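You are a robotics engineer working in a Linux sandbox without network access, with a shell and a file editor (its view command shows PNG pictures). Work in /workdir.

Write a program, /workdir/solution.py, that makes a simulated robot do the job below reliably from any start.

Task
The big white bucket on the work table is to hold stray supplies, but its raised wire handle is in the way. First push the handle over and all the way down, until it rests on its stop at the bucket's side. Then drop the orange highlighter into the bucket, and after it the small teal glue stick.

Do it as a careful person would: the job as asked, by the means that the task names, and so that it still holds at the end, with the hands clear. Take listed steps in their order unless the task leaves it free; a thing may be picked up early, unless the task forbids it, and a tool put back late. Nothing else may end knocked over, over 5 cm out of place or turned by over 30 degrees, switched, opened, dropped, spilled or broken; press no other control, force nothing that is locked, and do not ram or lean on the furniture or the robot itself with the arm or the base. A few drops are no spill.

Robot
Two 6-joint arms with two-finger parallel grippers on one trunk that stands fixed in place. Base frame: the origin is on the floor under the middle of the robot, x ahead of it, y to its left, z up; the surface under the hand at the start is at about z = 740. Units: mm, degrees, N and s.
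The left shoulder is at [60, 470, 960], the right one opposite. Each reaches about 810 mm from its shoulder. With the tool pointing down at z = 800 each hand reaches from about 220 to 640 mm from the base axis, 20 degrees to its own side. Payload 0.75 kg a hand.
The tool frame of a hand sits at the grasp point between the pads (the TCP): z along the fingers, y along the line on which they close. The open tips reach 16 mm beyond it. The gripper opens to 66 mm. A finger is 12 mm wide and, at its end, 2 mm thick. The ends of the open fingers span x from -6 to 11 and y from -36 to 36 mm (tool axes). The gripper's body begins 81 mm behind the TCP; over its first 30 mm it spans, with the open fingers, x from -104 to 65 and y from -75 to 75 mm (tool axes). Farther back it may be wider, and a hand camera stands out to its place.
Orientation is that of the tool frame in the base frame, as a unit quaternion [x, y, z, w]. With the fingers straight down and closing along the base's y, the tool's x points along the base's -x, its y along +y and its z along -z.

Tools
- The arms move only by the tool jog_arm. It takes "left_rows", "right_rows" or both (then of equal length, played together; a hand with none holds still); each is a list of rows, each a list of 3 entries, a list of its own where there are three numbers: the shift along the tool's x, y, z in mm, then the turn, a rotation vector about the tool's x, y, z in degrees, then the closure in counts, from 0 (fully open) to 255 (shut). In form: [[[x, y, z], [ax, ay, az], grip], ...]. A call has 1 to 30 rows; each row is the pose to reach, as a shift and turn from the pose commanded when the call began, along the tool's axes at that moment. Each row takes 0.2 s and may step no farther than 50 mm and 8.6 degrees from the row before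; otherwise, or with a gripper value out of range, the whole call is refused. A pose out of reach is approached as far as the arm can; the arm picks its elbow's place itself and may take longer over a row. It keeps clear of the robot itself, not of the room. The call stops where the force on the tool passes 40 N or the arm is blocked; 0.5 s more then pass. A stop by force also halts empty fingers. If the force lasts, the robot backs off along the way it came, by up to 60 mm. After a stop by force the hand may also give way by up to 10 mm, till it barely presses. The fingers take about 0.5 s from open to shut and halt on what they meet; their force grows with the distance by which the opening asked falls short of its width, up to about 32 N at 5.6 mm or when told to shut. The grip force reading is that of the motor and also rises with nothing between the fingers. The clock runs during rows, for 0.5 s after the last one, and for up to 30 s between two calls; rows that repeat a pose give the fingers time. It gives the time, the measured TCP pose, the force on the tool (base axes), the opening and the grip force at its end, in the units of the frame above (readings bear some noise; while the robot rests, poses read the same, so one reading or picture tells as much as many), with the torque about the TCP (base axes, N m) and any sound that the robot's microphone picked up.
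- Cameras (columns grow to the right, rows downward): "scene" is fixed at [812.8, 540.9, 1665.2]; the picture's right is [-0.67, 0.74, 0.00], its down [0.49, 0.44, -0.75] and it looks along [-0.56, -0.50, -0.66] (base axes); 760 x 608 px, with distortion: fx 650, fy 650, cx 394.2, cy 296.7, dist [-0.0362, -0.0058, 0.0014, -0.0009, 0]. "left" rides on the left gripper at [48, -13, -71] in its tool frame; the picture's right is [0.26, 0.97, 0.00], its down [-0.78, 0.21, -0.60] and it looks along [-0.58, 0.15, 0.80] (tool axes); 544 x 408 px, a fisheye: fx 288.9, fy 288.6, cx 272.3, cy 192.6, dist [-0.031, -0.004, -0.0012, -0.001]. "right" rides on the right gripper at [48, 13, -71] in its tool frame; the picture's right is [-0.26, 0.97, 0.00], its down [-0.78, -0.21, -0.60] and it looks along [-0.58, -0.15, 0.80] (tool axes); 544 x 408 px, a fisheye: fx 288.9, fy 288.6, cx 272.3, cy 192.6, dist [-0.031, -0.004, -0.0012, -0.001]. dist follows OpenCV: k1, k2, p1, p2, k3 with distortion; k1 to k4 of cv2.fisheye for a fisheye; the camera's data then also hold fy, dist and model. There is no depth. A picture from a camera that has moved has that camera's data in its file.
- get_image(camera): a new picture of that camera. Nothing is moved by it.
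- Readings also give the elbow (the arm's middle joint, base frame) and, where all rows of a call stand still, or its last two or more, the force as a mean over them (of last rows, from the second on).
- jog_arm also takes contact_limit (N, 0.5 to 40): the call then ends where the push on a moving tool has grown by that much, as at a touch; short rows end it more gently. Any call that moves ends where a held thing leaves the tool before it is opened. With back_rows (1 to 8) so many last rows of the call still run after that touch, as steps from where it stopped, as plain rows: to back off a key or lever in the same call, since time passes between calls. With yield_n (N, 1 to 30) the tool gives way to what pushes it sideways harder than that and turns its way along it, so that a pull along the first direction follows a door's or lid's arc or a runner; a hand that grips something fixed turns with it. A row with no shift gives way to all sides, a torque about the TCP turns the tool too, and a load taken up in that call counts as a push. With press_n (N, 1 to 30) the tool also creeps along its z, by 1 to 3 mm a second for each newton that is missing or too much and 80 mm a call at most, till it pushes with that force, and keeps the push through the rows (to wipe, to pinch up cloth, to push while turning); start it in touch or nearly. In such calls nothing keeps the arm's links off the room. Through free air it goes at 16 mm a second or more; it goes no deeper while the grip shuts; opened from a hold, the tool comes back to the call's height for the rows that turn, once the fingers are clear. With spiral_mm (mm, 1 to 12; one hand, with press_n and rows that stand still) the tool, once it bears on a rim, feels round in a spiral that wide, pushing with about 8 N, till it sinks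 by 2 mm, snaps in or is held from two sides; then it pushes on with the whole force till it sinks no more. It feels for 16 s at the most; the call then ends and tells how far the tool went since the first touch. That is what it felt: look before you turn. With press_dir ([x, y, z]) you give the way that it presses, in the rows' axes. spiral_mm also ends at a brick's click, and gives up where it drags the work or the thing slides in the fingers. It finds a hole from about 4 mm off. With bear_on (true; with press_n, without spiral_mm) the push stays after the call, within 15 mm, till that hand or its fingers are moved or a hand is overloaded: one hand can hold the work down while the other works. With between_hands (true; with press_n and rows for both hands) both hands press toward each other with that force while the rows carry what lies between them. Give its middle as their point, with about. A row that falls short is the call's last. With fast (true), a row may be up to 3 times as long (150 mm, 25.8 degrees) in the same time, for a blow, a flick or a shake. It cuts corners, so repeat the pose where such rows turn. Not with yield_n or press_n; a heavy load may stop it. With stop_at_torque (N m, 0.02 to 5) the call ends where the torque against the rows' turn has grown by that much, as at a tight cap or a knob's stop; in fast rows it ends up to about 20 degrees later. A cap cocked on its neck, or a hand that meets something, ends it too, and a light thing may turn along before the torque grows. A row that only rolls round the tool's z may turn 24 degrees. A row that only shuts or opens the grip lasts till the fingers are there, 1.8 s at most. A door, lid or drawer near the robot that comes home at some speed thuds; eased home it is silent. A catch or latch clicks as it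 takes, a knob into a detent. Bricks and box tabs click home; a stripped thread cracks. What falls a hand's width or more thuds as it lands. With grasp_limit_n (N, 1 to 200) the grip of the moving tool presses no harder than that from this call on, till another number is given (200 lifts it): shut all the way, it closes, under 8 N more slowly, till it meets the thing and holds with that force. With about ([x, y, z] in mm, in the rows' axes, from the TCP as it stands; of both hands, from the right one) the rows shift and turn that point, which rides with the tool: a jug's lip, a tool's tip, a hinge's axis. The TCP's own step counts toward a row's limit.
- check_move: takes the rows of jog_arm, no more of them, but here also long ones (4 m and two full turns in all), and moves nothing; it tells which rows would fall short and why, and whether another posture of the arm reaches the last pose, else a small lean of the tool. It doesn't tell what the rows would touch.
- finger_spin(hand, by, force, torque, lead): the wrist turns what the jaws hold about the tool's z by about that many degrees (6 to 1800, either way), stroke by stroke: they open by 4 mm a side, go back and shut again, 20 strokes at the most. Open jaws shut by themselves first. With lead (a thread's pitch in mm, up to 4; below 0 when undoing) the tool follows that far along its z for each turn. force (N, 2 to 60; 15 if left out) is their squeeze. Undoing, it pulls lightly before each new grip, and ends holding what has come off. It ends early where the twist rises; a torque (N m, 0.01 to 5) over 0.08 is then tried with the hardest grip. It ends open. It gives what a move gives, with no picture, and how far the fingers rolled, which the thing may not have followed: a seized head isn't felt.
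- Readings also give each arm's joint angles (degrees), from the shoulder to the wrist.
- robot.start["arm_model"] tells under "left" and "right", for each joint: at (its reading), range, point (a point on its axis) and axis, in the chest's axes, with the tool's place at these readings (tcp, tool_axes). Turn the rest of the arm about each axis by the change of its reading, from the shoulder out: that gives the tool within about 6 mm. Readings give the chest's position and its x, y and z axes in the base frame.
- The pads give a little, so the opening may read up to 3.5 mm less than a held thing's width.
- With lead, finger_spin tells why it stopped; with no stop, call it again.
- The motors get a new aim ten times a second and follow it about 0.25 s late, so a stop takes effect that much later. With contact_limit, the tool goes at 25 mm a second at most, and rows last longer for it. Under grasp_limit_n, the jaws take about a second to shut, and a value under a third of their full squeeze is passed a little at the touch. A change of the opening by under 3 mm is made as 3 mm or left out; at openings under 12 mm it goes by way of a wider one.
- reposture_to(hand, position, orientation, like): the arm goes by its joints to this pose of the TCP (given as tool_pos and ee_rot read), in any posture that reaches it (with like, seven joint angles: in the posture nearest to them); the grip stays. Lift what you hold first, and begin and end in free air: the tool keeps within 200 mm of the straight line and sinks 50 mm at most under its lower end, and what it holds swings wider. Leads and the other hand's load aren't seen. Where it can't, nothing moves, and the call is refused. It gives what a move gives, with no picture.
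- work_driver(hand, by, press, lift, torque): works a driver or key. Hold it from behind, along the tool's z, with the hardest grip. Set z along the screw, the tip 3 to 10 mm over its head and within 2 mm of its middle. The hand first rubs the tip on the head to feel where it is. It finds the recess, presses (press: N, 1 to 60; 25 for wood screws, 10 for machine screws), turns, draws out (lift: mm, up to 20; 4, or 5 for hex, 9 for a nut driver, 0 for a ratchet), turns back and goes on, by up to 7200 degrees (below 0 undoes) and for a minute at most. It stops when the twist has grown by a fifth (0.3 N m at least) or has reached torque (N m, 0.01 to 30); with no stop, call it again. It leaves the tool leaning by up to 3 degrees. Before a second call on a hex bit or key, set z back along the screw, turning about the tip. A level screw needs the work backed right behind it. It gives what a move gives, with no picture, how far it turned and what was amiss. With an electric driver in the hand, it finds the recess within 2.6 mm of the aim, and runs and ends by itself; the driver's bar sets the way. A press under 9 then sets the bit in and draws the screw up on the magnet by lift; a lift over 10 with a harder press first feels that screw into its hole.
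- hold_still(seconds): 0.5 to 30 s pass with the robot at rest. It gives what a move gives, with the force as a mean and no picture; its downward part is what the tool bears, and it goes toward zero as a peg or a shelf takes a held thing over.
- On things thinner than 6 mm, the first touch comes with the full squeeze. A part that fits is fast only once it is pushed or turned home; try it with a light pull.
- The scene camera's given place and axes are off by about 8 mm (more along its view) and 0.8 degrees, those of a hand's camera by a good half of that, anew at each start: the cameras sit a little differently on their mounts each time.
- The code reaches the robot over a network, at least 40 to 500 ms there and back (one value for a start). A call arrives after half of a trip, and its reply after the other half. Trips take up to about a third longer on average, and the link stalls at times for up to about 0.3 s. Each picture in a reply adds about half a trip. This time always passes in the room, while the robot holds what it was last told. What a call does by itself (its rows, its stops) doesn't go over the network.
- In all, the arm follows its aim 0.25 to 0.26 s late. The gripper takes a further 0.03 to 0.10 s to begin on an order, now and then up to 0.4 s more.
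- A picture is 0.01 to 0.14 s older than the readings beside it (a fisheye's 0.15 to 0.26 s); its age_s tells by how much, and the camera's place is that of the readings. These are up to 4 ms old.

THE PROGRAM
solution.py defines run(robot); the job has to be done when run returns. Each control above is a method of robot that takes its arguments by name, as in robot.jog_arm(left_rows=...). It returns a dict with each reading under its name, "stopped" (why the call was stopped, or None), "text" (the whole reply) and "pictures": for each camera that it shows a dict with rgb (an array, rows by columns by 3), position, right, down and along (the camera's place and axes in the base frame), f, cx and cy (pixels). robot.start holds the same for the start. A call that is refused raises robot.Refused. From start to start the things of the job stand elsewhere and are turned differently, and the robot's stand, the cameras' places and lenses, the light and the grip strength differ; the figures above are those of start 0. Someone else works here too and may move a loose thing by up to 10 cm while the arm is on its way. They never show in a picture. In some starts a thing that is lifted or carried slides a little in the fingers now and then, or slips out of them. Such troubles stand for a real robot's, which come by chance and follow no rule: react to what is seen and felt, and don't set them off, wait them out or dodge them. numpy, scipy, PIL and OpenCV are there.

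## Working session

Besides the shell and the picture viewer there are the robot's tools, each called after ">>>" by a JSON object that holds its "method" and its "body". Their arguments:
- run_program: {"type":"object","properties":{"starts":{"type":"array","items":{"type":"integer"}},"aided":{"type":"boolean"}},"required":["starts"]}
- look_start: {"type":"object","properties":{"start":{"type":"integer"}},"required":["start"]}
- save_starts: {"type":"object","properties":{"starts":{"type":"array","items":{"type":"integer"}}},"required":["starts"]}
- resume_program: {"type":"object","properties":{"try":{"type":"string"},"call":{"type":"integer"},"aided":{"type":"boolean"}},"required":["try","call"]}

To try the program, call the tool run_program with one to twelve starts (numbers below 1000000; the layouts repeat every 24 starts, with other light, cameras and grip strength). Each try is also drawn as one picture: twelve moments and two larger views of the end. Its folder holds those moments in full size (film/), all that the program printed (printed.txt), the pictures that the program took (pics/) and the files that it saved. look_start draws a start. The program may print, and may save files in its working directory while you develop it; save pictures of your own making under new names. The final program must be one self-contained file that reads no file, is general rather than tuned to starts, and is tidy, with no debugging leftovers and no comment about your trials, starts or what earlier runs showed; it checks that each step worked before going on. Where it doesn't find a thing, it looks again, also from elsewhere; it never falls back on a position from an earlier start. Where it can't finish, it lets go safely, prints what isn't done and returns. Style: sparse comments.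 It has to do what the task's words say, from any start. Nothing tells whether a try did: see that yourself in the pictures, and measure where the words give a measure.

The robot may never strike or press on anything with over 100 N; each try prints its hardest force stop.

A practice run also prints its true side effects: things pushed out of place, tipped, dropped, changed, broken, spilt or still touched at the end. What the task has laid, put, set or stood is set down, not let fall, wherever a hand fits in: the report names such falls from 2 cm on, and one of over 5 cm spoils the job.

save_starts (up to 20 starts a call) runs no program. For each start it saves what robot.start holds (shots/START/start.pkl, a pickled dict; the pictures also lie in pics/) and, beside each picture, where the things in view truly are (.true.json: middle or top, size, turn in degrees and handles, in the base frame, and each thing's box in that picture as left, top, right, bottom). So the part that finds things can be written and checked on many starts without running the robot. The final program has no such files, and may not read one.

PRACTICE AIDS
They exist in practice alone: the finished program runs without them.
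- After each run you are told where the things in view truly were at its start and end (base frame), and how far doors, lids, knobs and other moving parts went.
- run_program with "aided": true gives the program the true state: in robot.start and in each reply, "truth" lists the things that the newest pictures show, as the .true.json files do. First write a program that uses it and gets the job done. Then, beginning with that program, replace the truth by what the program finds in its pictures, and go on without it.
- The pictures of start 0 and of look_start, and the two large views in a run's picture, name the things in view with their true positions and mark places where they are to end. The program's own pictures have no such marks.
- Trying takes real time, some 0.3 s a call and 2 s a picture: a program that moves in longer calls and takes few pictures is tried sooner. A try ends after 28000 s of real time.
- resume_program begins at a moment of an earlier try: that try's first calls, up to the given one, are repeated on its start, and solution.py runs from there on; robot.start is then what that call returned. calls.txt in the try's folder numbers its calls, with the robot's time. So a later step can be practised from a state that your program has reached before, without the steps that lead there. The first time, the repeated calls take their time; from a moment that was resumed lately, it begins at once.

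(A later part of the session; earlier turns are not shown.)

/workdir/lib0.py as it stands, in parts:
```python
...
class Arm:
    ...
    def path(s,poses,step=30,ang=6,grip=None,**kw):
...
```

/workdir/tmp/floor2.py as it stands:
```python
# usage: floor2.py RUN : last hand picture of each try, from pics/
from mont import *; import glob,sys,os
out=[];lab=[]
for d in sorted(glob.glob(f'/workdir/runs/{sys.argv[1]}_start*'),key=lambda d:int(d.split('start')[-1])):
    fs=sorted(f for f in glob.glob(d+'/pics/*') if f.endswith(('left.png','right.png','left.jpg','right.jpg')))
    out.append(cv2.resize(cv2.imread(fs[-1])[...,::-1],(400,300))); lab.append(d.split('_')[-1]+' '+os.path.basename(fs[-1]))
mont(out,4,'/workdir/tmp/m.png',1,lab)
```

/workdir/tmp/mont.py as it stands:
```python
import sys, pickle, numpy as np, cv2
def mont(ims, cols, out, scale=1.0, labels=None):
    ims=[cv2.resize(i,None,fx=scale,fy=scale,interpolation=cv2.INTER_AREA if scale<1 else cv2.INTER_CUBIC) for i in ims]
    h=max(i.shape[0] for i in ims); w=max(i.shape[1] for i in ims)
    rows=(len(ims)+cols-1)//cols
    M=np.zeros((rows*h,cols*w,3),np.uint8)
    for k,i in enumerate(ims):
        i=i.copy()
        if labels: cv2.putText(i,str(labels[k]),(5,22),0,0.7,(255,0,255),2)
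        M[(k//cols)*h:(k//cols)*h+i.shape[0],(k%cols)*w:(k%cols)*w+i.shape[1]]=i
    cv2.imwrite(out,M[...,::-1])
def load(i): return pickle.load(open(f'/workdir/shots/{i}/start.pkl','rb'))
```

View /workdir/tmp/m.png

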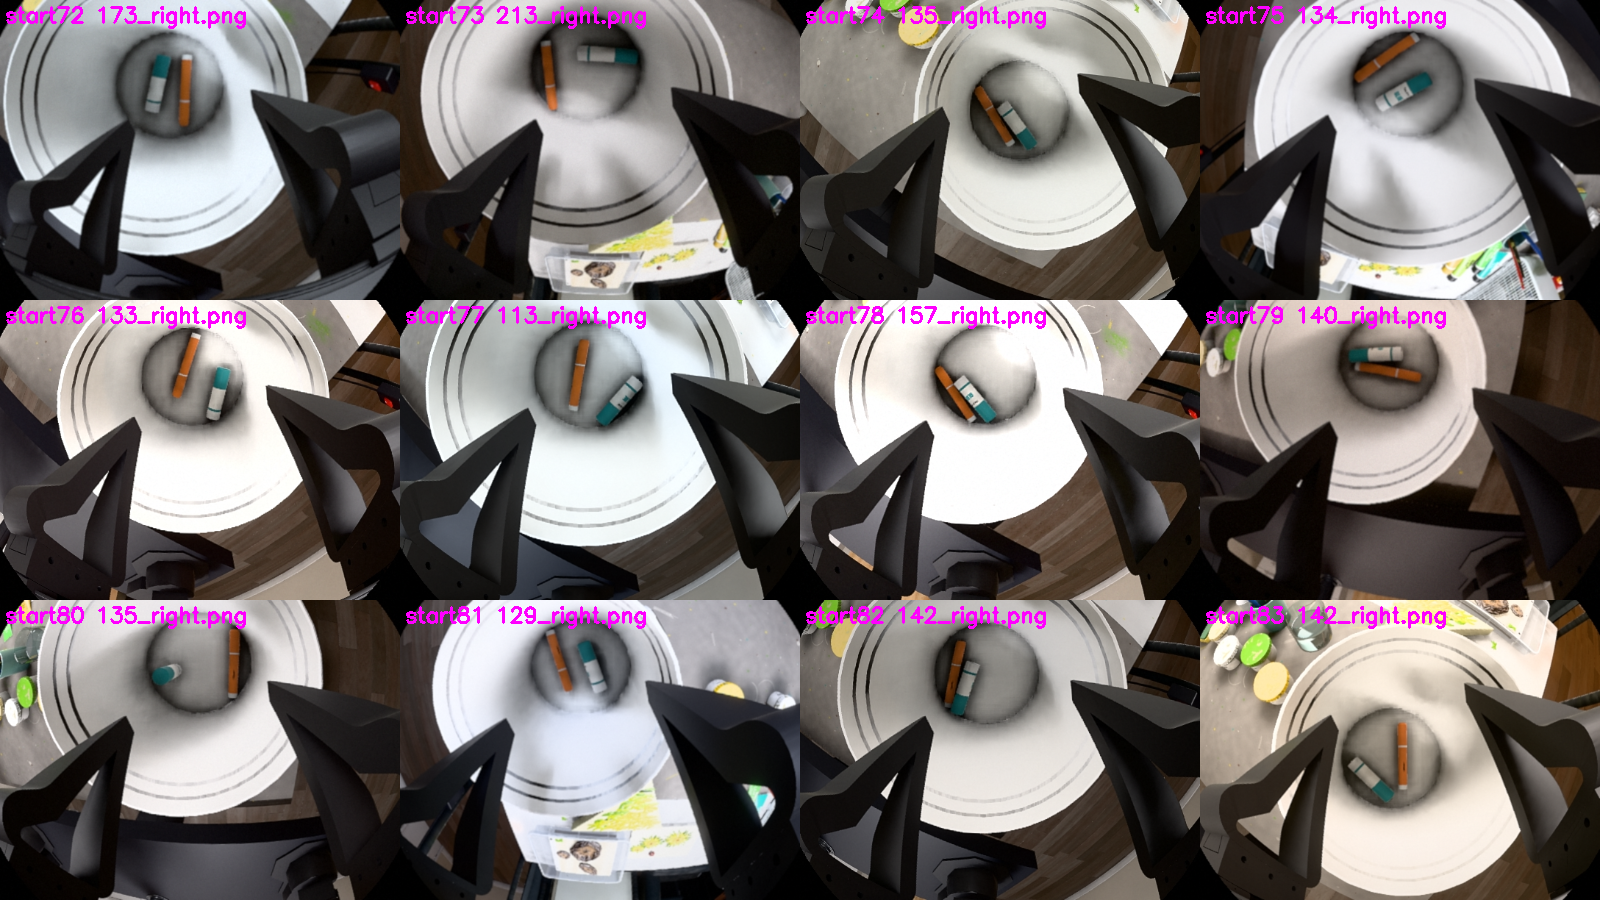

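View /workdir/runs/026_start73/film.png

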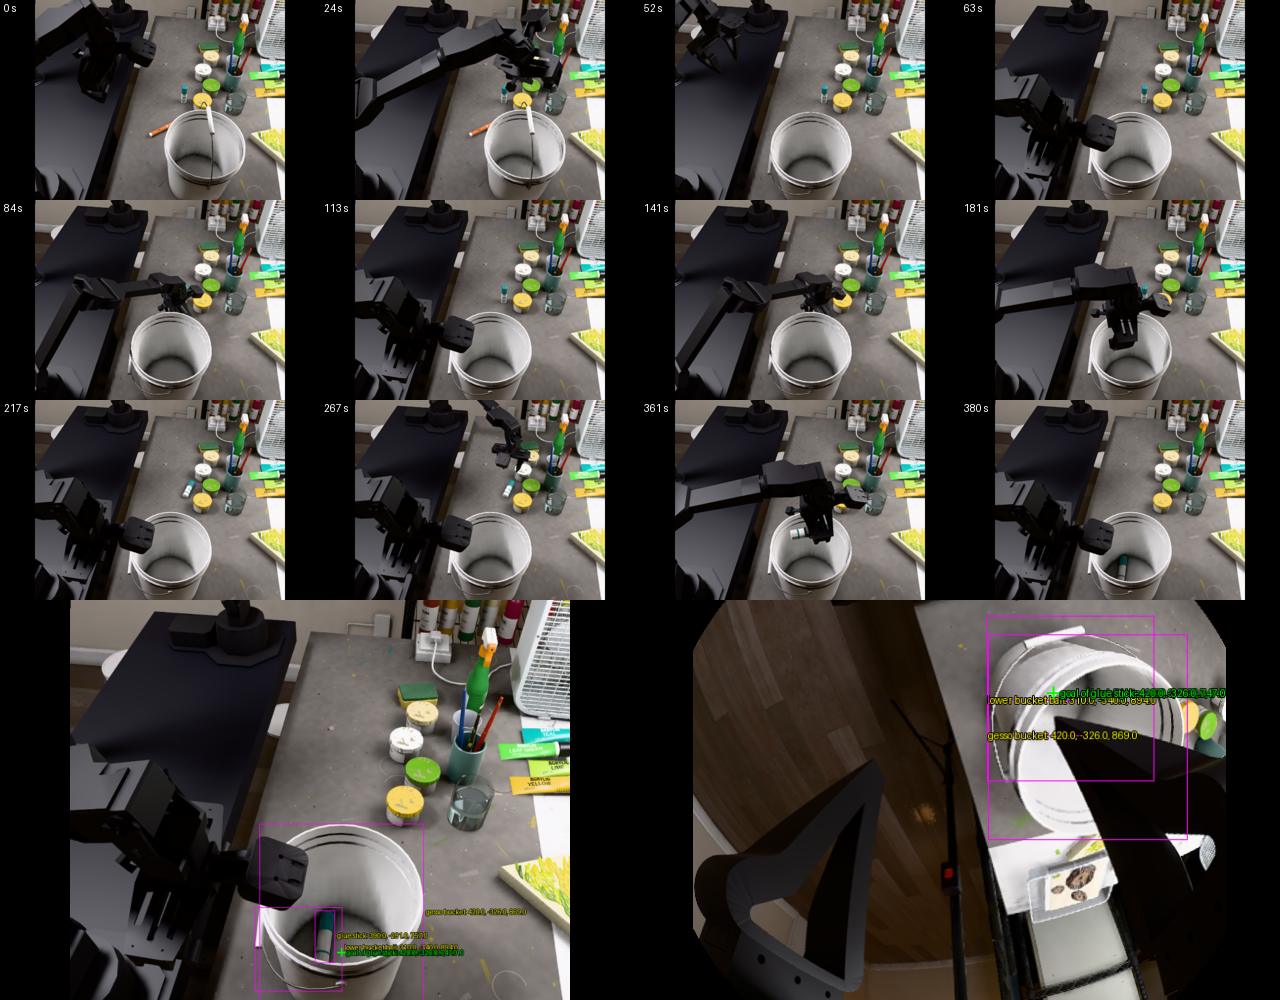

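```bash
cd /workdir/runs/026_start73 && sed -n 1,34p calls.txt | tr '\n' ';'; echo; ls pics | grep png | head -24 | tr '\n' ' '; cd /workdir/tmp && python - <<'EOF'
from mont import *; import glob,os
fs=sorted(glob.glob('/workdir/runs/026_start73/pics/*.png'))
fs=[f for f in fs if 1<=int(os.path.basename(f)[:3])<=45][:12]
mont([cv2.resize(cv2.imread(f)[...,::-1],(400,310)) for f in fs],4,'m.png',1,[os.path.basename(f) for f in fs])
EOF
```

```text
1 0.3 s get_image;2 0.9 s get_image;3 3.2 s jog_arm;4 7.4 s jog_arm;5 8.7 s hold_still;6 9.0 s get_image;7 24.3 s jog_arm;8 27.3 s jog_arm;9 28.6 s hold_still;10 28.9 s get_image;11 29.3 s get_image;12 32.9 s jog_arm;13 34.3 s jog_arm;14 35.6 s hold_still;15 35.9 s get_image;16 36.3 s get_image;17 38.3 s get_image;18 46.1 s jog_arm;19 49.2 s jog_arm;20 52.1 s jog_arm;21 53.4 s hold_still;22 53.6 s get_image;23 54.1 s get_image;24 56.1 s get_image;25 62.6 s jog_arm;26 62.9 s get_image;27 66.6 s jog_arm;28 67.9 s hold_still;29 68.1 s get_image;30 73.7 s jog_arm;31 75.0 s hold_still;32 75.2 s get_image;33 78.8 s jog_arm;34 82.0 s jog_arm;
000_left.png 000_right.png 000_scene.png 001_scene.png 002_scene.png 007_right.png 012_right.png 013_scene.png 018_right.png 019_scene.png 020_scene.png 027_right.png 028_scene.png 029_scene.png 032_scene.png 035_right.png 040_right.png 047_right.png 051_right.png 056_right.png 064_scene.png 067_scene.png 072_right.png 076_right.png 
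```

View /workdir/tmp/m.png

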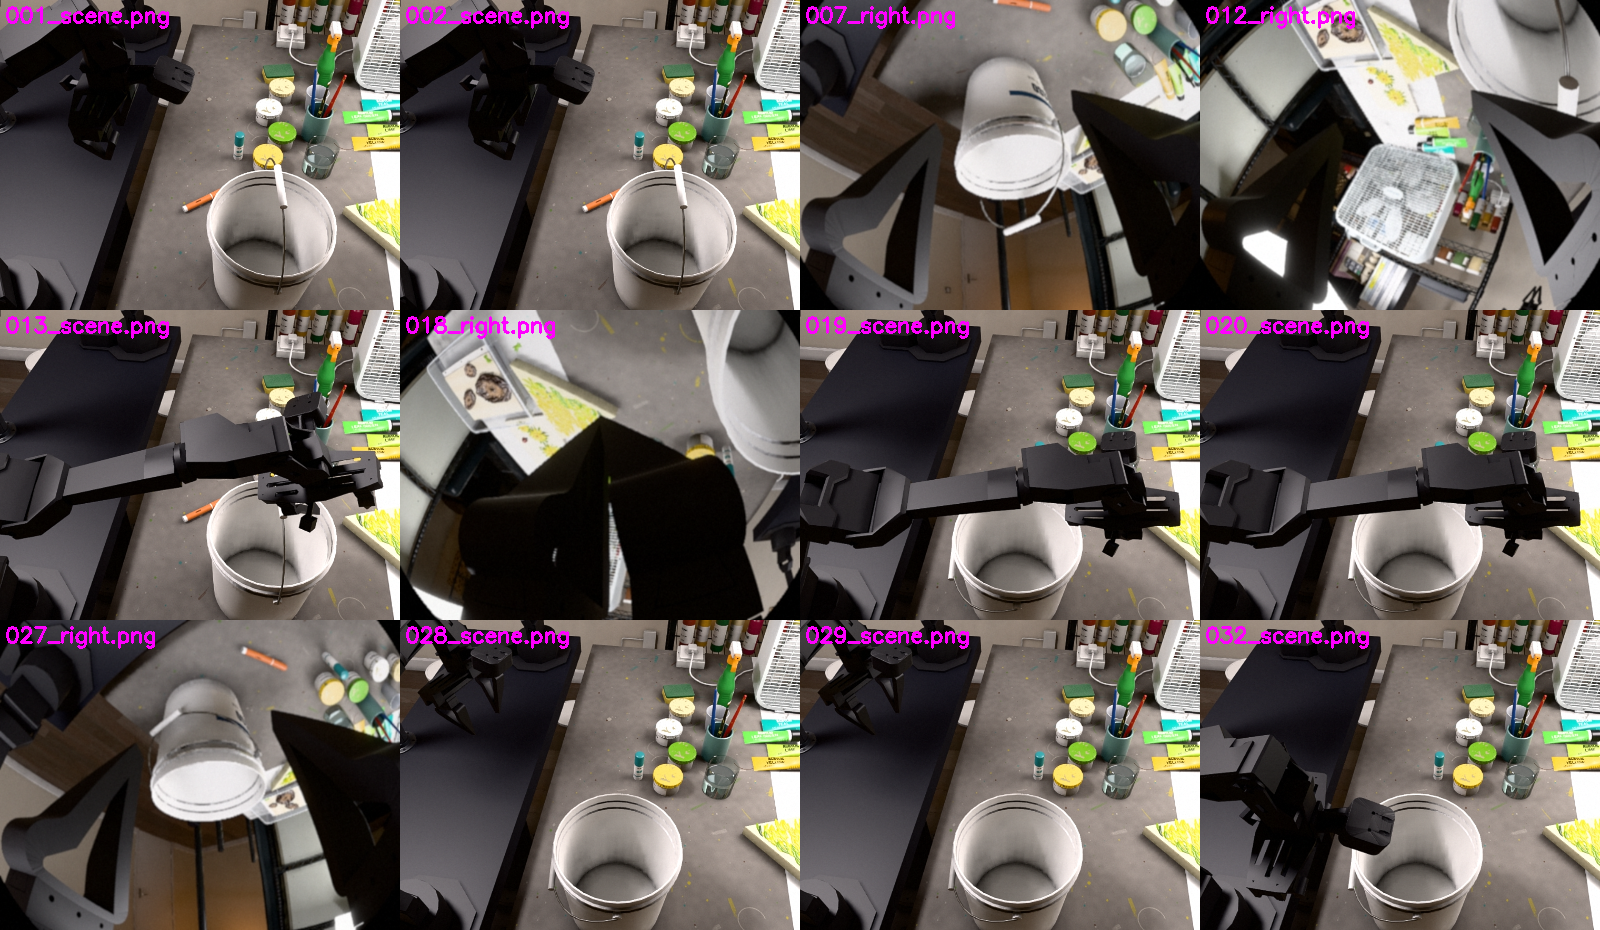

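>>> {"method": "run_program", "body": {"starts": [84,85,86,87,88,89,90,91,92,93,94,95]}}

```text
start 84: the program ran to its end; ended at 192 s after 87 calls; force stops 0; side effects: none; picture: runs/027_start84/film.png
truly, at the start (base frame, mm): lower bucket bail middle [449.0, -88.0, 1086.0], turned to 120.0 degrees (shut 0.0, open 120.0); highlighter middle [372.0, 160.0, 748.0], turned -59.0 degrees; gesso bucket middle [449.0, -88.0, 869.0], turned -23.0 degrees; glue stick middle [209.0, 269.0, 788.0], turned -16.0 degrees; small spray bottle trigger middle [630.0, 524.0, 920.0], turned to -0.0 degrees (shut 0.0, open 20.0); varnish pot lid middle [495.0, 460.0, 789.0], turned -90.0 degrees; gesso pot lid middle [460.0, 358.0, 789.0], turned -90.0 degrees
truly, at the end (base frame, mm): lower bucket bail middle [406.0, -191.0, 894.0], turned to -0.0 degrees (shut 0.0, open 120.0); highlighter middle [450.0, -29.0, 752.0], turned 6.0 degrees; gesso bucket middle [449.0, -88.0, 869.0], turned -23.0 degrees; glue stick middle [435.0, -104.0, 757.0], turned -146.0 degrees; small spray bottle trigger middle [630.0, 524.0, 920.0], turned to -0.0 degrees (shut 0.0, open 20.0); gesso pot lid middle [460.0, 358.0, 789.0], turned -90.0 degrees; varnish pot lid middle [495.0, 460.0, 789.0], turned -90.0 degrees; wide brush middle [574.0, 328.0, 855.0], turned -130.0 degrees; gesso pot middle [460.0, 358.0, 766.0], turned -90.0 degrees; varnish pot middle [495.0, 460.0, 766.0], turned -90.0 degrees
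truly, parts that move: lower bucket bail turns from 0 (shut) to 120 (open) degrees: 120 at the start, -0 to 120 on the way, -0 at the end; small spray bottle trigger turns from 0 (shut) to 20 (open) degrees: -0 at the start, -0 to -0 on the way, -0 at the end
Done

start 85: the program ran to its end; ended at 230 s after 119 calls; force stops 0; side effects: none; picture: runs/027_start85/film.png
truly, at the start (base frame, mm): lower bucket bail middle [455.0, -189.0, 1086.0], turned to 120.0 degrees (shut 0.0, open 120.0); highlighter middle [277.0, 81.0, 748.0], turned 118.0 degrees; gesso bucket middle [455.0, -189.0, 869.0], turned 63.0 degrees; glue stick middle [434.0, 335.0, 788.0], turned -93.0 degrees
truly, at the end (base frame, mm): lower bucket bail middle [553.0, -239.0, 894.0], turned to -0.0 degrees (shut 0.0, open 120.0); gesso bucket middle [454.0, -189.0, 869.0], turned 63.0 degrees; glue stick middle [430.0, -134.0, 757.0], turned 96.0 degrees
truly, parts that move: lower bucket bail turns from 0 (shut) to 120 (open) degrees: 120 at the start, -0 to 120 on the way, -0 at the end; softbox switch turns from -9 (shut) to 9 (open) degrees: 9 at the start, 9 to 9 on the way, 9 at the end
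Done

start 86: the program ran to its end; ended at 226 s after 115 calls; force stops 0; side effects: none; picture: runs/027_start86/film.png
truly, at the start (base frame, mm): lower bucket bail middle [496.0, -316.0, 1086.0], turned to 120.0 degrees (shut 0.0, open 120.0); highlighter middle [386.0, -43.0, 748.0], turned 65.0 degrees; gesso bucket middle [496.0, -316.0, 869.0], turned 113.0 degrees; glue stick middle [367.0, 249.0, 788.0], turned -42.0 degrees; jar lid middle [580.0, 815.0, 1140.0], turned 0.0 degrees
truly, at the end (base frame, mm): lower bucket bail middle [598.0, -272.0, 894.0], turned to -0.0 degrees (shut 0.0, open 120.0); gesso bucket middle [495.0, -316.0, 869.0], turned 113.0 degrees; glue stick middle [481.0, -287.0, 757.0], turned 110.0 degrees
truly, parts that move: lower bucket bail turns from 0 (shut) to 120 (open) degrees: 120 at the start, -0 to 120 on the way, -0 at the end; softbox switch turns from -9 (shut) to 9 (open) degrees: 9 at the start, 9 to 9 on the way, 9 at the end
Done

start 87: the program ran to its end; ended at 196 s after 100 calls; force stops 0; side effects: none; picture: runs/027_start87/film.png
truly, at the start (base frame, mm): lower bucket bail middle [513.0, -142.0, 1086.0], turned to 120.0 degrees (shut 0.0, open 120.0); highlighter middle [244.0, 135.0, 748.0], turned 142.0 degrees; gesso bucket middle [513.0, -142.0, 869.0], turned -123.0 degrees; glue stick middle [381.0, 247.0, 788.0], turned 121.0 degrees
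truly, at the end (base frame, mm): lower bucket bail middle [420.0, -81.0, 894.0], turned to -0.0 degrees (shut 0.0, open 120.0); gesso bucket middle [513.0, -142.0, 869.0], turned -123.0 degrees; glue stick middle [535.0, -159.0, 766.0], turned 16.0 degrees; varnish pot lid middle [545.0, 410.0, 789.0], turned -90.0 degrees
truly, parts that move: lower bucket bail turns from 0 (shut) to 120 (open) degrees: 120 at the start, -0 to 120 on the way, -0 at the end
Done

start 88: the program ran to its end; ended at 197 s after 87 calls; force stops 0; side effects: none; picture: runs/027_start88/film.png
truly, at the start (base frame, mm): lower bucket bail middle [567.0, -295.0, 1086.0], turned to 120.0 degrees (shut 0.0, open 120.0); highlighter middle [268.0, 78.0, 748.0], turned 92.0 degrees; gesso bucket middle [567.0, -295.0, 869.0], turned 92.0 degrees; glue stick middle [332.0, 109.0, 788.0], turned -81.0 degrees; jar lid middle [580.0, 815.0, 1140.0], turned 0.0 degrees
truly, at the end (base frame, mm): lower bucket bail middle [678.0, -292.0, 894.0], turned to -0.0 degrees (shut 0.0, open 120.0); highlighter middle [570.0, -268.0, 752.0], turned 15.0 degrees; gesso bucket middle [567.0, -295.0, 869.0], turned 92.0 degrees; glue stick middle [557.0, -337.0, 757.0], turned 9.0 degrees
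truly, parts that move: lower bucket bail turns from 0 (shut) to 120 (open) degrees: 120 at the start, -0 to 120 on the way, -0 at the end; softbox switch turns from -9 (shut) to 9 (open) degrees: 9 at the start, 9 to 9 on the way, 9 at the end
Done

start 89: the program ran to its end; ended at 287 s after 119 calls; force stops 0; side effects: none; picture: runs/027_start89/film.png
truly, at the start (base frame, mm): lower bucket bail middle [565.0, -49.0, 1086.0], turned to 120.0 degrees (shut 0.0, open 120.0); highlighter middle [468.0, 166.0, 748.0], turned -49.0 degrees; gesso bucket middle [565.0, -49.0, 869.0], turned -83.0 degrees; glue stick middle [360.0, 341.0, 788.0], turned -79.0 degrees
truly, at the end (base frame, mm): lower bucket bail middle [455.0, -62.0, 894.0], turned to -0.0 degrees (shut 0.0, open 120.0); gesso bucket middle [565.0, -49.0, 869.0], turned -83.0 degrees; glue stick middle [523.0, -71.0, 757.0], turned 68.0 degrees
truly, parts that move: lower bucket bail turns from 0 (shut) to 120 (open) degrees: 120 at the start, -0 to 120 on the way, -0 at the end
Done

start 90: the program ran to its end; ended at 210 s after 113 calls; force stops 0; side effects: none; picture: runs/027_start90/film.png
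truly, at the start (base frame, mm): lower bucket bail middle [579.0, -166.0, 1086.0], turned to 120.0 degrees (shut 0.0, open 120.0); highlighter middle [322.0, 102.0, 748.0], turned 172.0 degrees; gesso bucket middle [579.0, -166.0, 869.0], turned 110.0 degrees; glue stick middle [485.0, 182.0, 788.0], turned -148.0 degrees
truly, at the end (base frame, mm): lower bucket bail middle [682.0, -129.0, 894.0], turned to -0.0 degrees (shut 0.0, open 120.0); gesso bucket middle [578.0, -167.0, 869.0], turned 110.0 degrees; glue stick middle [582.0, -221.0, 757.0], turned -95.0 degrees
truly, parts that move: lower bucket bail turns from 0 (shut) to 120 (open) degrees: 120 at the start, -0 to 120 on the way, -0 at the end
Done

start 91: the program ran to its end; ended at 262 s after 137 calls; force stops 0; side effects: none; picture: runs/027_start91/film.png
truly, at the start (base frame, mm): lower bucket bail middle [580.0, -154.0, 1086.0], turned to 120.0 degrees (shut 0.0, open 120.0); highlighter middle [411.0, 81.0, 748.0], turned -118.0 degrees; gesso bucket middle [580.0, -154.0, 869.0], turned 81.0 degrees; glue stick middle [343.0, 172.0, 788.0], turned 6.0 degrees
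truly, at the end (base frame, mm): lower bucket bail middle [690.0, -172.0, 894.0], turned to -0.0 degrees (shut 0.0, open 120.0); gesso bucket middle [580.0, -155.0, 869.0], turned 81.0 degrees; glue stick middle [631.0, -200.0, 756.0], turned -42.0 degrees
truly, parts that move: lower bucket bail turns from 0 (shut) to 120 (open) degrees: 120 at the start, -0 to 120 on the way, -0 at the end
Looking again: the bucket has moved
Done

start 92: the program ran to its end; ended at 194 s after 97 calls; force stops 0; side effects: none; picture: runs/027_start92/film.png
truly, at the start (base frame, mm): lower bucket bail middle [497.0, -43.0, 1086.0], turned to 120.0 degrees (shut 0.0, open 120.0); highlighter middle [266.0, 158.0, 748.0], turned 178.0 degrees; gesso bucket middle [497.0, -43.0, 869.0], turned -124.0 degrees; glue stick middle [332.0, 362.0, 788.0], turned 128.0 degrees
truly, at the end (base frame, mm): lower bucket bail middle [405.0, 18.0, 894.0], turned to -0.0 degrees (shut 0.0, open 120.0); highlighter middle [501.0, -37.0, 752.0], turned 155.0 degrees; gesso bucket middle [497.0, -44.0, 869.0], turned -124.0 degrees; glue stick middle [514.0, -111.0, 757.0], turned 102.0 degrees; gesso pot lid middle [510.0, 408.0, 789.0], turned -90.0 degrees; varnish pot lid middle [545.0, 510.0, 789.0], turned -90.0 degrees
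truly, parts that move: lower bucket bail turns from 0 (shut) to 120 (open) degrees: 120 at the start, -0 to 120 on the way, -0 at the end; softbox switch turns from -9 (shut) to 9 (open) degrees: 9 at the start, 9 to 9 on the way, 9 at the end; small spray bottle trigger turns from 0 (shut) to 20 (open) degrees: -0 at the start, -0 to -0 on the way, -0 at the end
Done

start 93: the program ran to its end; ended at 173 s after 86 calls; force stops 0; side effects: none; picture: runs/027_start93/film.png
truly, at the start (base frame, mm): lower bucket bail middle [457.0, -58.0, 1086.0], turned to 120.0 degrees (shut 0.0, open 120.0); highlighter middle [281.0, 163.0, 748.0], turned 138.0 degrees; gesso bucket middle [457.0, -58.0, 869.0], turned -88.0 degrees; glue stick middle [436.0, 259.0, 788.0], turned 32.0 degrees
truly, at the end (base frame, mm): lower bucket bail middle [346.0, -63.0, 894.0], turned to -0.0 degrees (shut 0.0, open 120.0); highlighter middle [517.0, -48.0, 752.0], turned 97.0 degrees; gesso bucket middle [457.0, -59.0, 869.0], turned -88.0 degrees; glue stick middle [438.0, -65.0, 757.0], turned -137.0 degrees; varnish pot lid middle [545.0, 410.0, 789.0], turned -90.0 degrees
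truly, parts that move: lower bucket bail turns from 0 (shut) to 120 (open) degrees: 120 at the start, -0 to 120 on the way, -0 at the end; small spray bottle trigger turns from 0 (shut) to 20 (open) degrees: -0 at the start, -0 to -0 on the way, -0 at the end
Done

start 94: the program ran to its end; ended at 186 s after 98 calls; force stops 0; side effects: none; picture: runs/027_start94/film.png
truly, at the start (base frame, mm): lower bucket bail middle [394.0, -181.0, 1086.0], turned to 120.0 degrees (shut 0.0, open 120.0); highlighter middle [217.0, 58.0, 748.0], turned -67.0 degrees; gesso bucket middle [394.0, -181.0, 869.0], turned -78.0 degrees; glue stick middle [256.0, 251.0, 788.0], turned 114.0 degrees; small spray bottle trigger middle [630.0, 424.0, 920.0], turned to -0.0 degrees (shut 0.0, open 20.0)
truly, at the end (base frame, mm): lower bucket bail middle [286.0, -205.0, 894.0], turned to -0.0 degrees (shut 0.0, open 120.0); highlighter middle [435.0, -241.0, 803.0], turned -29.0 degrees; gesso bucket middle [395.0, -181.0, 869.0], turned -78.0 degrees; glue stick middle [375.0, -153.0, 757.0], turned 27.0 degrees; small spray bottle trigger middle [630.0, 424.0, 920.0], turned to -0.0 degrees (shut 0.0, open 20.0); varnish pot lid middle [495.0, 360.0, 789.0], turned -90.0 degrees; sponge middle [485.0, 470.0, 756.0]
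truly, parts that move: lower bucket bail turns from 0 (shut) to 120 (open) degrees: 120 at the start, -0 to 120 on the way, -0 at the end; small spray bottle trigger turns from 0 (shut) to 20 (open) degrees: -0 at the start, -0 to -0 on the way, -0 at the end
Done

start 95: the program ran to its end; ended at 189 s after 90 calls; force stops 0; side effects: none; picture: runs/027_start95/film.png
truly, at the start (base frame, mm): lower bucket bail middle [412.0, -155.0, 1086.0], turned to 120.0 degrees (shut 0.0, open 120.0); highlighter middle [243.0, 156.0, 748.0], turned 162.0 degrees; gesso bucket middle [412.0, -155.0, 869.0], turned -46.0 degrees; glue stick middle [275.0, 266.0, 788.0], turned -153.0 degrees; small spray bottle trigger middle [630.0, 424.0, 920.0], turned to -0.0 degrees (shut 0.0, open 20.0)
truly, at the end (base frame, mm): lower bucket bail middle [332.0, -233.0, 894.0], turned to -0.0 degrees (shut 0.0, open 120.0); gesso bucket middle [412.0, -155.0, 869.0], turned -46.0 degrees; glue stick middle [454.0, -109.0, 757.0], turned -139.0 degrees; varnish pot lid middle [495.0, 360.0, 789.0], turned -90.0 degrees
truly, parts that move: lower bucket bail turns from 0 (shut) to 120 (open) degrees: 120 at the start, -0 to 120 on the way, -0 at the end; small spray bottle trigger turns from 0 (shut) to 20 (open) degrees: -0 at the start, -0 to -0 on the way, -0 at the end
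Done
```

```bash
cd /workdir/tmp && python floor2.py 027
```

```text
(no output)
```

View /workdir/tmp/m.png

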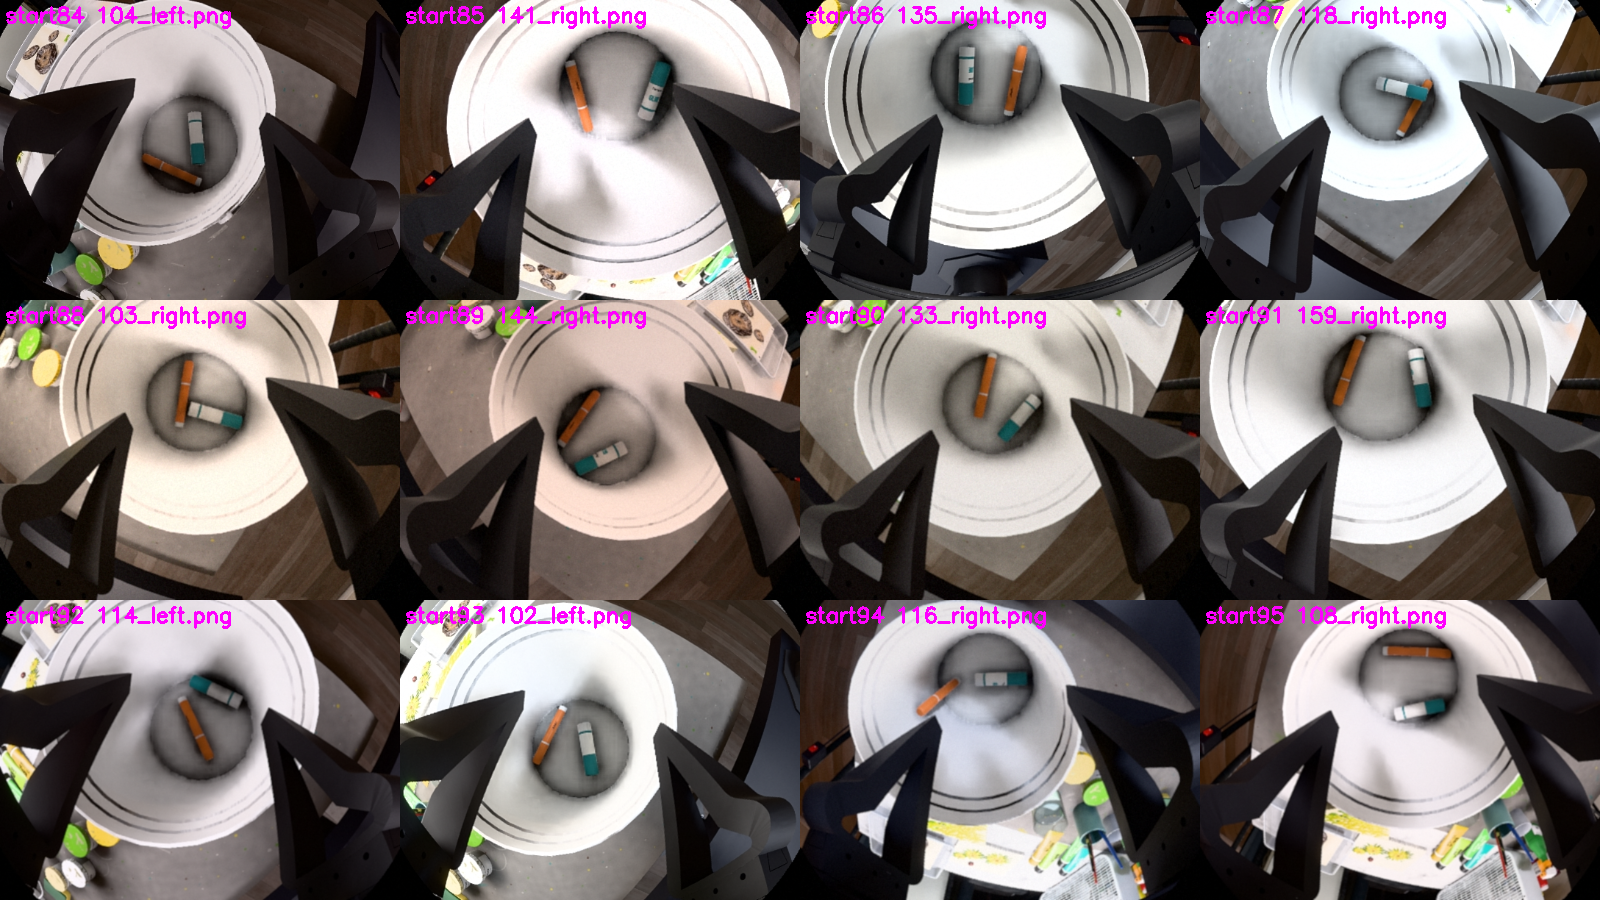

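>>> {"method": "run_program", "body": {"starts": [1001,20402,33333,47010,58219,60500,712345,808080,91919,123456,250001,999983]}}

```text
start 1001: the program ran to its end; ended at 182 s after 93 calls; force stops 0; side effects: none; picture: runs/028_start1001/film.png
truly, at the start (base frame, mm): lower bucket bail middle [565.0, -49.0, 1086.0], turned to 120.0 degrees (shut 0.0, open 120.0); highlighter middle [468.0, 166.0, 748.0], turned -49.0 degrees; gesso bucket middle [565.0, -49.0, 869.0], turned -83.0 degrees; glue stick middle [360.0, 341.0, 788.0], turned -79.0 degrees
truly, at the end (base frame, mm): lower bucket bail middle [455.0, -62.0, 894.0], turned to -0.0 degrees (shut 0.0, open 120.0); gesso bucket middle [566.0, -49.0, 869.0], turned -83.0 degrees; glue stick middle [514.0, -17.0, 791.0], turned -132.0 degrees
truly, parts that move: lower bucket bail turns from 0 (shut) to 120 (open) degrees: 120 at the start, -0 to 120 on the way, -0 at the end
Done

start 20402: the program ran to its end; ended at 222 s after 112 calls; force stops 0; side effects: none; picture: runs/028_start20402/film.png
truly, at the start (base frame, mm): lower bucket bail middle [537.0, -175.0, 1086.0], turned to 120.0 degrees (shut 0.0, open 120.0); highlighter middle [304.0, 123.0, 748.0], turned -21.0 degrees; gesso bucket middle [537.0, -175.0, 869.0], turned -155.0 degrees; glue stick middle [336.0, 251.0, 788.0], turned 27.0 degrees
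truly, at the end (base frame, mm): lower bucket bail middle [491.0, -74.0, 894.0], turned to -0.0 degrees (shut 0.0, open 120.0); gesso bucket middle [537.0, -175.0, 869.0], turned -155.0 degrees; glue stick middle [580.0, -197.0, 757.0], turned 115.0 degrees
truly, parts that move: lower bucket bail turns from 0 (shut) to 120 (open) degrees: 120 at the start, -0 to 120 on the way, -0 at the end
Done

start 33333: the program ran to its end; ended at 196 s after 98 calls; force stops 0; side effects: none; picture: runs/028_start33333/film.png
truly, at the start (base frame, mm): lower bucket bail middle [457.0, -58.0, 1086.0], turned to 120.0 degrees (shut 0.0, open 120.0); highlighter middle [281.0, 163.0, 748.0], turned 138.0 degrees; gesso bucket middle [457.0, -58.0, 869.0], turned -88.0 degrees; glue stick middle [436.0, 259.0, 788.0], turned 32.0 degrees; varnish pot lid middle [545.0, 410.0, 789.0], turned -90.0 degrees; small spray bottle trigger middle [680.0, 474.0, 920.0], turned to -0.0 degrees (shut 0.0, open 20.0)
truly, at the end (base frame, mm): lower bucket bail middle [346.0, -62.0, 894.0], turned to -0.0 degrees (shut 0.0, open 120.0); highlighter middle [467.0, -92.0, 752.0], turned 130.0 degrees; gesso bucket middle [457.0, -57.0, 869.0], turned -88.0 degrees; glue stick middle [476.0, -31.0, 757.0], turned 44.0 degrees
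truly, parts that move: lower bucket bail turns from 0 (shut) to 120 (open) degrees: 120 at the start, -0 to 120 on the way, -0 at the end; small spray bottle trigger turns from 0 (shut) to 20 (open) degrees: -0 at the start, -0 to -0 on the way, -0 at the end
Looking again: the orange highlighter is not where it was seen
Done

start 47010: the program ran to its end; ended at 218 s after 113 calls; force stops 0; side effects: none; picture: runs/028_start47010/film.png
truly, at the start (base frame, mm): lower bucket bail middle [579.0, -166.0, 1086.0], turned to 120.0 degrees (shut 0.0, open 120.0); highlighter middle [322.0, 102.0, 748.0], turned 172.0 degrees; gesso bucket middle [579.0, -166.0, 869.0], turned 110.0 degrees; glue stick middle [485.0, 182.0, 788.0], turned -148.0 degrees
truly, at the end (base frame, mm): lower bucket bail middle [683.0, -128.0, 894.0], turned to -0.0 degrees (shut 0.0, open 120.0); gesso bucket middle [578.0, -167.0, 869.0], turned 110.0 degrees; glue stick middle [547.0, -108.0, 757.0], turned -61.0 degrees
truly, parts that move: lower bucket bail turns from 0 (shut) to 120 (open) degrees: 120 at the start, -0 to 120 on the way, -0 at the end
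Done

start 58219: the program ran to its end; ended at 224 s after 121 calls; force stops 0; side effects: none; picture: runs/028_start58219/film.png
truly, at the start (base frame, mm): lower bucket bail middle [580.0, -154.0, 1086.0], turned to 120.0 degrees (shut 0.0, open 120.0); highlighter middle [411.0, 81.0, 748.0], turned -118.0 degrees; gesso bucket middle [580.0, -154.0, 869.0], turned 81.0 degrees; glue stick middle [343.0, 172.0, 788.0], turned 6.0 degrees
truly, at the end (base frame, mm): lower bucket bail middle [689.0, -171.0, 894.0], turned to -0.0 degrees (shut 0.0, open 120.0); gesso bucket middle [579.0, -154.0, 869.0], turned 81.0 degrees; glue stick middle [564.0, -146.0, 757.0], turned 60.0 degrees
truly, parts that move: lower bucket bail turns from 0 (shut) to 120 (open) degrees: 120 at the start, -0 to 120 on the way, -0 at the end; softbox switch turns from -9 (shut) to 9 (open) degrees: 9 at the start, 9 to 9 on the way, 9 at the end
Done

start 60500: the program ran to its end; ended at 179 s after 97 calls; force stops 0; side effects: none; picture: runs/028_start60500/film.png
truly, at the start (base frame, mm): lower bucket bail middle [497.0, -43.0, 1086.0], turned to 120.0 degrees (shut 0.0, open 120.0); highlighter middle [266.0, 158.0, 748.0], turned 178.0 degrees; gesso bucket middle [497.0, -43.0, 869.0], turned -124.0 degrees; glue stick middle [332.0, 362.0, 788.0], turned 128.0 degrees
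truly, at the end (base frame, mm): lower bucket bail middle [406.0, 18.0, 894.0], turned to -0.0 degrees (shut 0.0, open 120.0); highlighter middle [548.0, -63.0, 752.0], turned -120.0 degrees; gesso bucket middle [498.0, -44.0, 869.0], turned -124.0 degrees; glue stick middle [525.0, -53.0, 767.0], turned 48.0 degrees; gesso pot lid middle [510.0, 408.0, 789.0], turned -90.0 degrees; varnish pot lid middle [545.0, 510.0, 789.0], turned -90.0 degrees
truly, parts that move: lower bucket bail turns from 0 (shut) to 120 (open) degrees: 120 at the start, -0 to 120 on the way, -0 at the end
Done

start 712345: the program ran to its end; ended at 184 s after 92 calls; force stops 0; side effects: none; picture: runs/028_start712345/film.png
truly, at the start (base frame, mm): lower bucket bail middle [514.0, -304.0, 1086.0], turned to 120.0 degrees (shut 0.0, open 120.0); highlighter middle [367.0, -115.0, 748.0], turned 38.0 degrees; gesso bucket middle [514.0, -304.0, 869.0], turned -81.0 degrees; glue stick middle [436.0, 45.0, 788.0], turned 20.0 degrees; jar lid middle [580.0, 815.0, 1140.0], turned 0.0 degrees
truly, at the end (base frame, mm): lower bucket bail middle [367.0, -281.0, 894.0], turned to -0.0 degrees (shut 0.0, open 120.0); highlighter middle [486.0, -321.0, 752.0], turned 18.0 degrees; gesso bucket middle [477.0, -265.0, 869.0], turned -82.0 degrees; glue stick middle [449.0, -205.0, 757.0], turned -65.0 degrees
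truly, parts that move: lower bucket bail turns from 0 (shut) to 120 (open) degrees: 120 at the start, -0 to 120 on the way, -0 at the end; softbox switch turns from -9 (shut) to 9 (open) degrees: 9 at the start, 9 to 9 on the way, 9 at the end
Done

start 808080: the program ran to its end; ended at 322 s after 155 calls; force stops 0; side effects: none; picture: runs/028_start808080/film.png
truly, at the start (base frame, mm): lower bucket bail middle [494.0, -226.0, 1086.0], turned to 120.0 degrees (shut 0.0, open 120.0); highlighter middle [387.0, 173.0, 748.0], turned 169.0 degrees; gesso bucket middle [494.0, -226.0, 869.0], turned -145.0 degrees; glue stick middle [385.0, 270.0, 788.0], turned 166.0 degrees
truly, at the end (base frame, mm): lower bucket bail middle [430.0, -135.0, 894.0], turned to -0.0 degrees (shut 0.0, open 120.0); gesso bucket middle [494.0, -226.0, 869.0], turned -145.0 degrees; glue stick middle [455.0, -181.0, 757.0], turned -61.0 degrees
truly, parts that move: lower bucket bail turns from 0 (shut) to 120 (open) degrees: 120 at the start, -0 to 120 on the way, -0 at the end; softbox switch turns from -9 (shut) to 9 (open) degrees: 9 at the start, 9 to 9 on the way, 9 at the end
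Done

start 91919: the program ran to its end; ended at 221 s after 99 calls; force stops 0; side effects: none; picture: runs/028_start91919/film.png
truly, at the start (base frame, mm): lower bucket bail middle [412.0, -155.0, 1086.0], turned to 120.0 degrees (shut 0.0, open 120.0); highlighter middle [243.0, 156.0, 748.0], turned 162.0 degrees; gesso bucket middle [412.0, -155.0, 869.0], turned -46.0 degrees; glue stick middle [275.0, 266.0, 788.0], turned -153.0 degrees; small spray bottle trigger middle [630.0, 424.0, 920.0], turned to -0.0 degrees (shut 0.0, open 20.0)
truly, at the end (base frame, mm): lower bucket bail middle [333.0, -232.0, 894.0], turned to -0.0 degrees (shut 0.0, open 120.0); highlighter middle [409.0, -155.0, 752.0], turned 115.0 degrees; gesso bucket middle [413.0, -155.0, 869.0], turned -46.0 degrees; glue stick middle [447.0, -106.0, 757.0], turned 41.0 degrees; varnish pot lid middle [495.0, 360.0, 789.0], turned -90.0 degrees
truly, parts that move: lower bucket bail turns from 0 (shut) to 120 (open) degrees: 120 at the start, -0 to 120 on the way, -0 at the end; small spray bottle trigger turns from 0 (shut) to 20 (open) degrees: -0 at the start, -0 to -0 on the way, -0 at the end
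Done

start 123456: the program ran to its end; ended at 295 s after 138 calls; force stops 0; side effects: none; picture: runs/028_start123456/film.png
truly, at the start (base frame, mm): lower bucket bail middle [494.0, -226.0, 1086.0], turned to 120.0 degrees (shut 0.0, open 120.0); highlighter middle [387.0, 173.0, 748.0], turned 169.0 degrees; gesso bucket middle [494.0, -226.0, 869.0], turned -145.0 degrees; glue stick middle [385.0, 270.0, 788.0], turned 166.0 degrees
truly, at the end (base frame, mm): lower bucket bail middle [431.0, -135.0, 894.0], turned to -0.0 degrees (shut 0.0, open 120.0); gesso bucket middle [494.0, -227.0, 869.0], turned -145.0 degrees; glue stick middle [524.0, -286.0, 757.0], turned 119.0 degrees
truly, parts that move: lower bucket bail turns from 0 (shut) to 120 (open) degrees: 120 at the start, -0 to 120 on the way, -0 at the end; softbox switch turns from -9 (shut) to 9 (open) degrees: 9 at the start, 9 to 9 on the way, 9 at the end
Done

start 250001: the program ran to its end; ended at 183 s after 96 calls; force stops 0; side effects: none; picture: runs/028_start250001/film.png
truly, at the start (base frame, mm): lower bucket bail middle [565.0, -49.0, 1086.0], turned to 120.0 degrees (shut 0.0, open 120.0); highlighter middle [468.0, 166.0, 748.0], turned -49.0 degrees; gesso bucket middle [565.0, -49.0, 869.0], turned -83.0 degrees; glue stick middle [360.0, 341.0, 788.0], turned -79.0 degrees
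truly, at the end (base frame, mm): lower bucket bail middle [452.0, -60.0, 894.0], turned to -0.0 degrees (shut 0.0, open 120.0); gesso bucket middle [563.0, -47.0, 869.0], turned -84.0 degrees; glue stick middle [537.0, -67.0, 757.0], turned 58.0 degrees
truly, parts that move: lower bucket bail turns from 0 (shut) to 120 (open) degrees: 120 at the start, -0 to 120 on the way, -0 at the end
Done

start 999983: the program ran to its end; ended at 271 s after 142 calls; force stops 0; side effects: none; picture: runs/028_start999983/film.png
truly, at the start (base frame, mm): lower bucket bail middle [412.0, -155.0, 1086.0], turned to 120.0 degrees (shut 0.0, open 120.0); highlighter middle [243.0, 156.0, 748.0], turned 162.0 degrees; gesso bucket middle [412.0, -155.0, 869.0], turned -46.0 degrees; glue stick middle [275.0, 266.0, 788.0], turned -153.0 degrees; small spray bottle trigger middle [630.0, 424.0, 920.0], turned to -0.0 degrees (shut 0.0, open 20.0)
truly, at the end (base frame, mm): lower bucket bail middle [332.0, -232.0, 894.0], turned to -0.0 degrees (shut 0.0, open 120.0); highlighter middle [415.0, -189.0, 752.0], turned 163.0 degrees; gesso bucket middle [412.0, -154.0, 869.0], turned -46.0 degrees; glue stick middle [401.0, -136.0, 757.0], turned -75.0 degrees; small spray bottle trigger middle [630.0, 424.0, 920.0], turned to -0.0 degrees (shut 0.0, open 20.0); varnish pot lid middle [495.0, 360.0, 789.0], turned -90.0 degrees; sponge middle [485.0, 470.0, 756.0]
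truly, parts that move: lower bucket bail turns from 0 (shut) to 120 (open) degrees: 120 at the start, -0 to 120 on the way, -0 at the end; small spray bottle trigger turns from 0 (shut) to 20 (open) degrees: -0 at the start, -0 to -0 on the way, -0 at the end
Looking again: the orange highlighter slipped out of the fingers
Done
```

```bash
cd /workdir/tmp && python floor2.py 028; cp m.png floor028.png; python - <<'EOF'
from mont import *; import glob,os
fs=sorted(glob.glob('/workdir/runs/028_start712345/pics/*_scene.png'))[2:10]
mont([cv2.resize(cv2.imread(f)[...,::-1],(380,304)) for f in fs],4,'m.png',1,[os.path.basename(f) for f in fs])
EOF
sed -n 1,28p ../runs/028_start712345/calls.txt | tr '\n' ';'
```

```text
1 0.3 s get_image;2 0.9 s get_image;3 3.3 s jog_arm;4 7.5 s jog_arm;5 8.8 s hold_still;6 9.1 s get_image;7 23.6 s jog_arm;8 27.8 s jog_arm;9 29.1 s hold_still;10 29.3 s get_image;11 29.8 s get_image;12 33.0 s jog_arm;13 34.9 s jog_arm;14 36.2 s hold_still;15 36.5 s get_image;16 37.0 s get_image;17 42.6 s jog_arm;18 44.2 s jog_arm;19 44.5 s get_image;20 48.4 s jog_arm;21 50.5 s jog_arm;22 51.9 s hold_still;23 52.2 s get_image;24 52.6 s get_image;25 54.3 s get_image;26 59.7 s jog_arm;27 60.0 s get_image;28 63.9 s jog_arm;
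```

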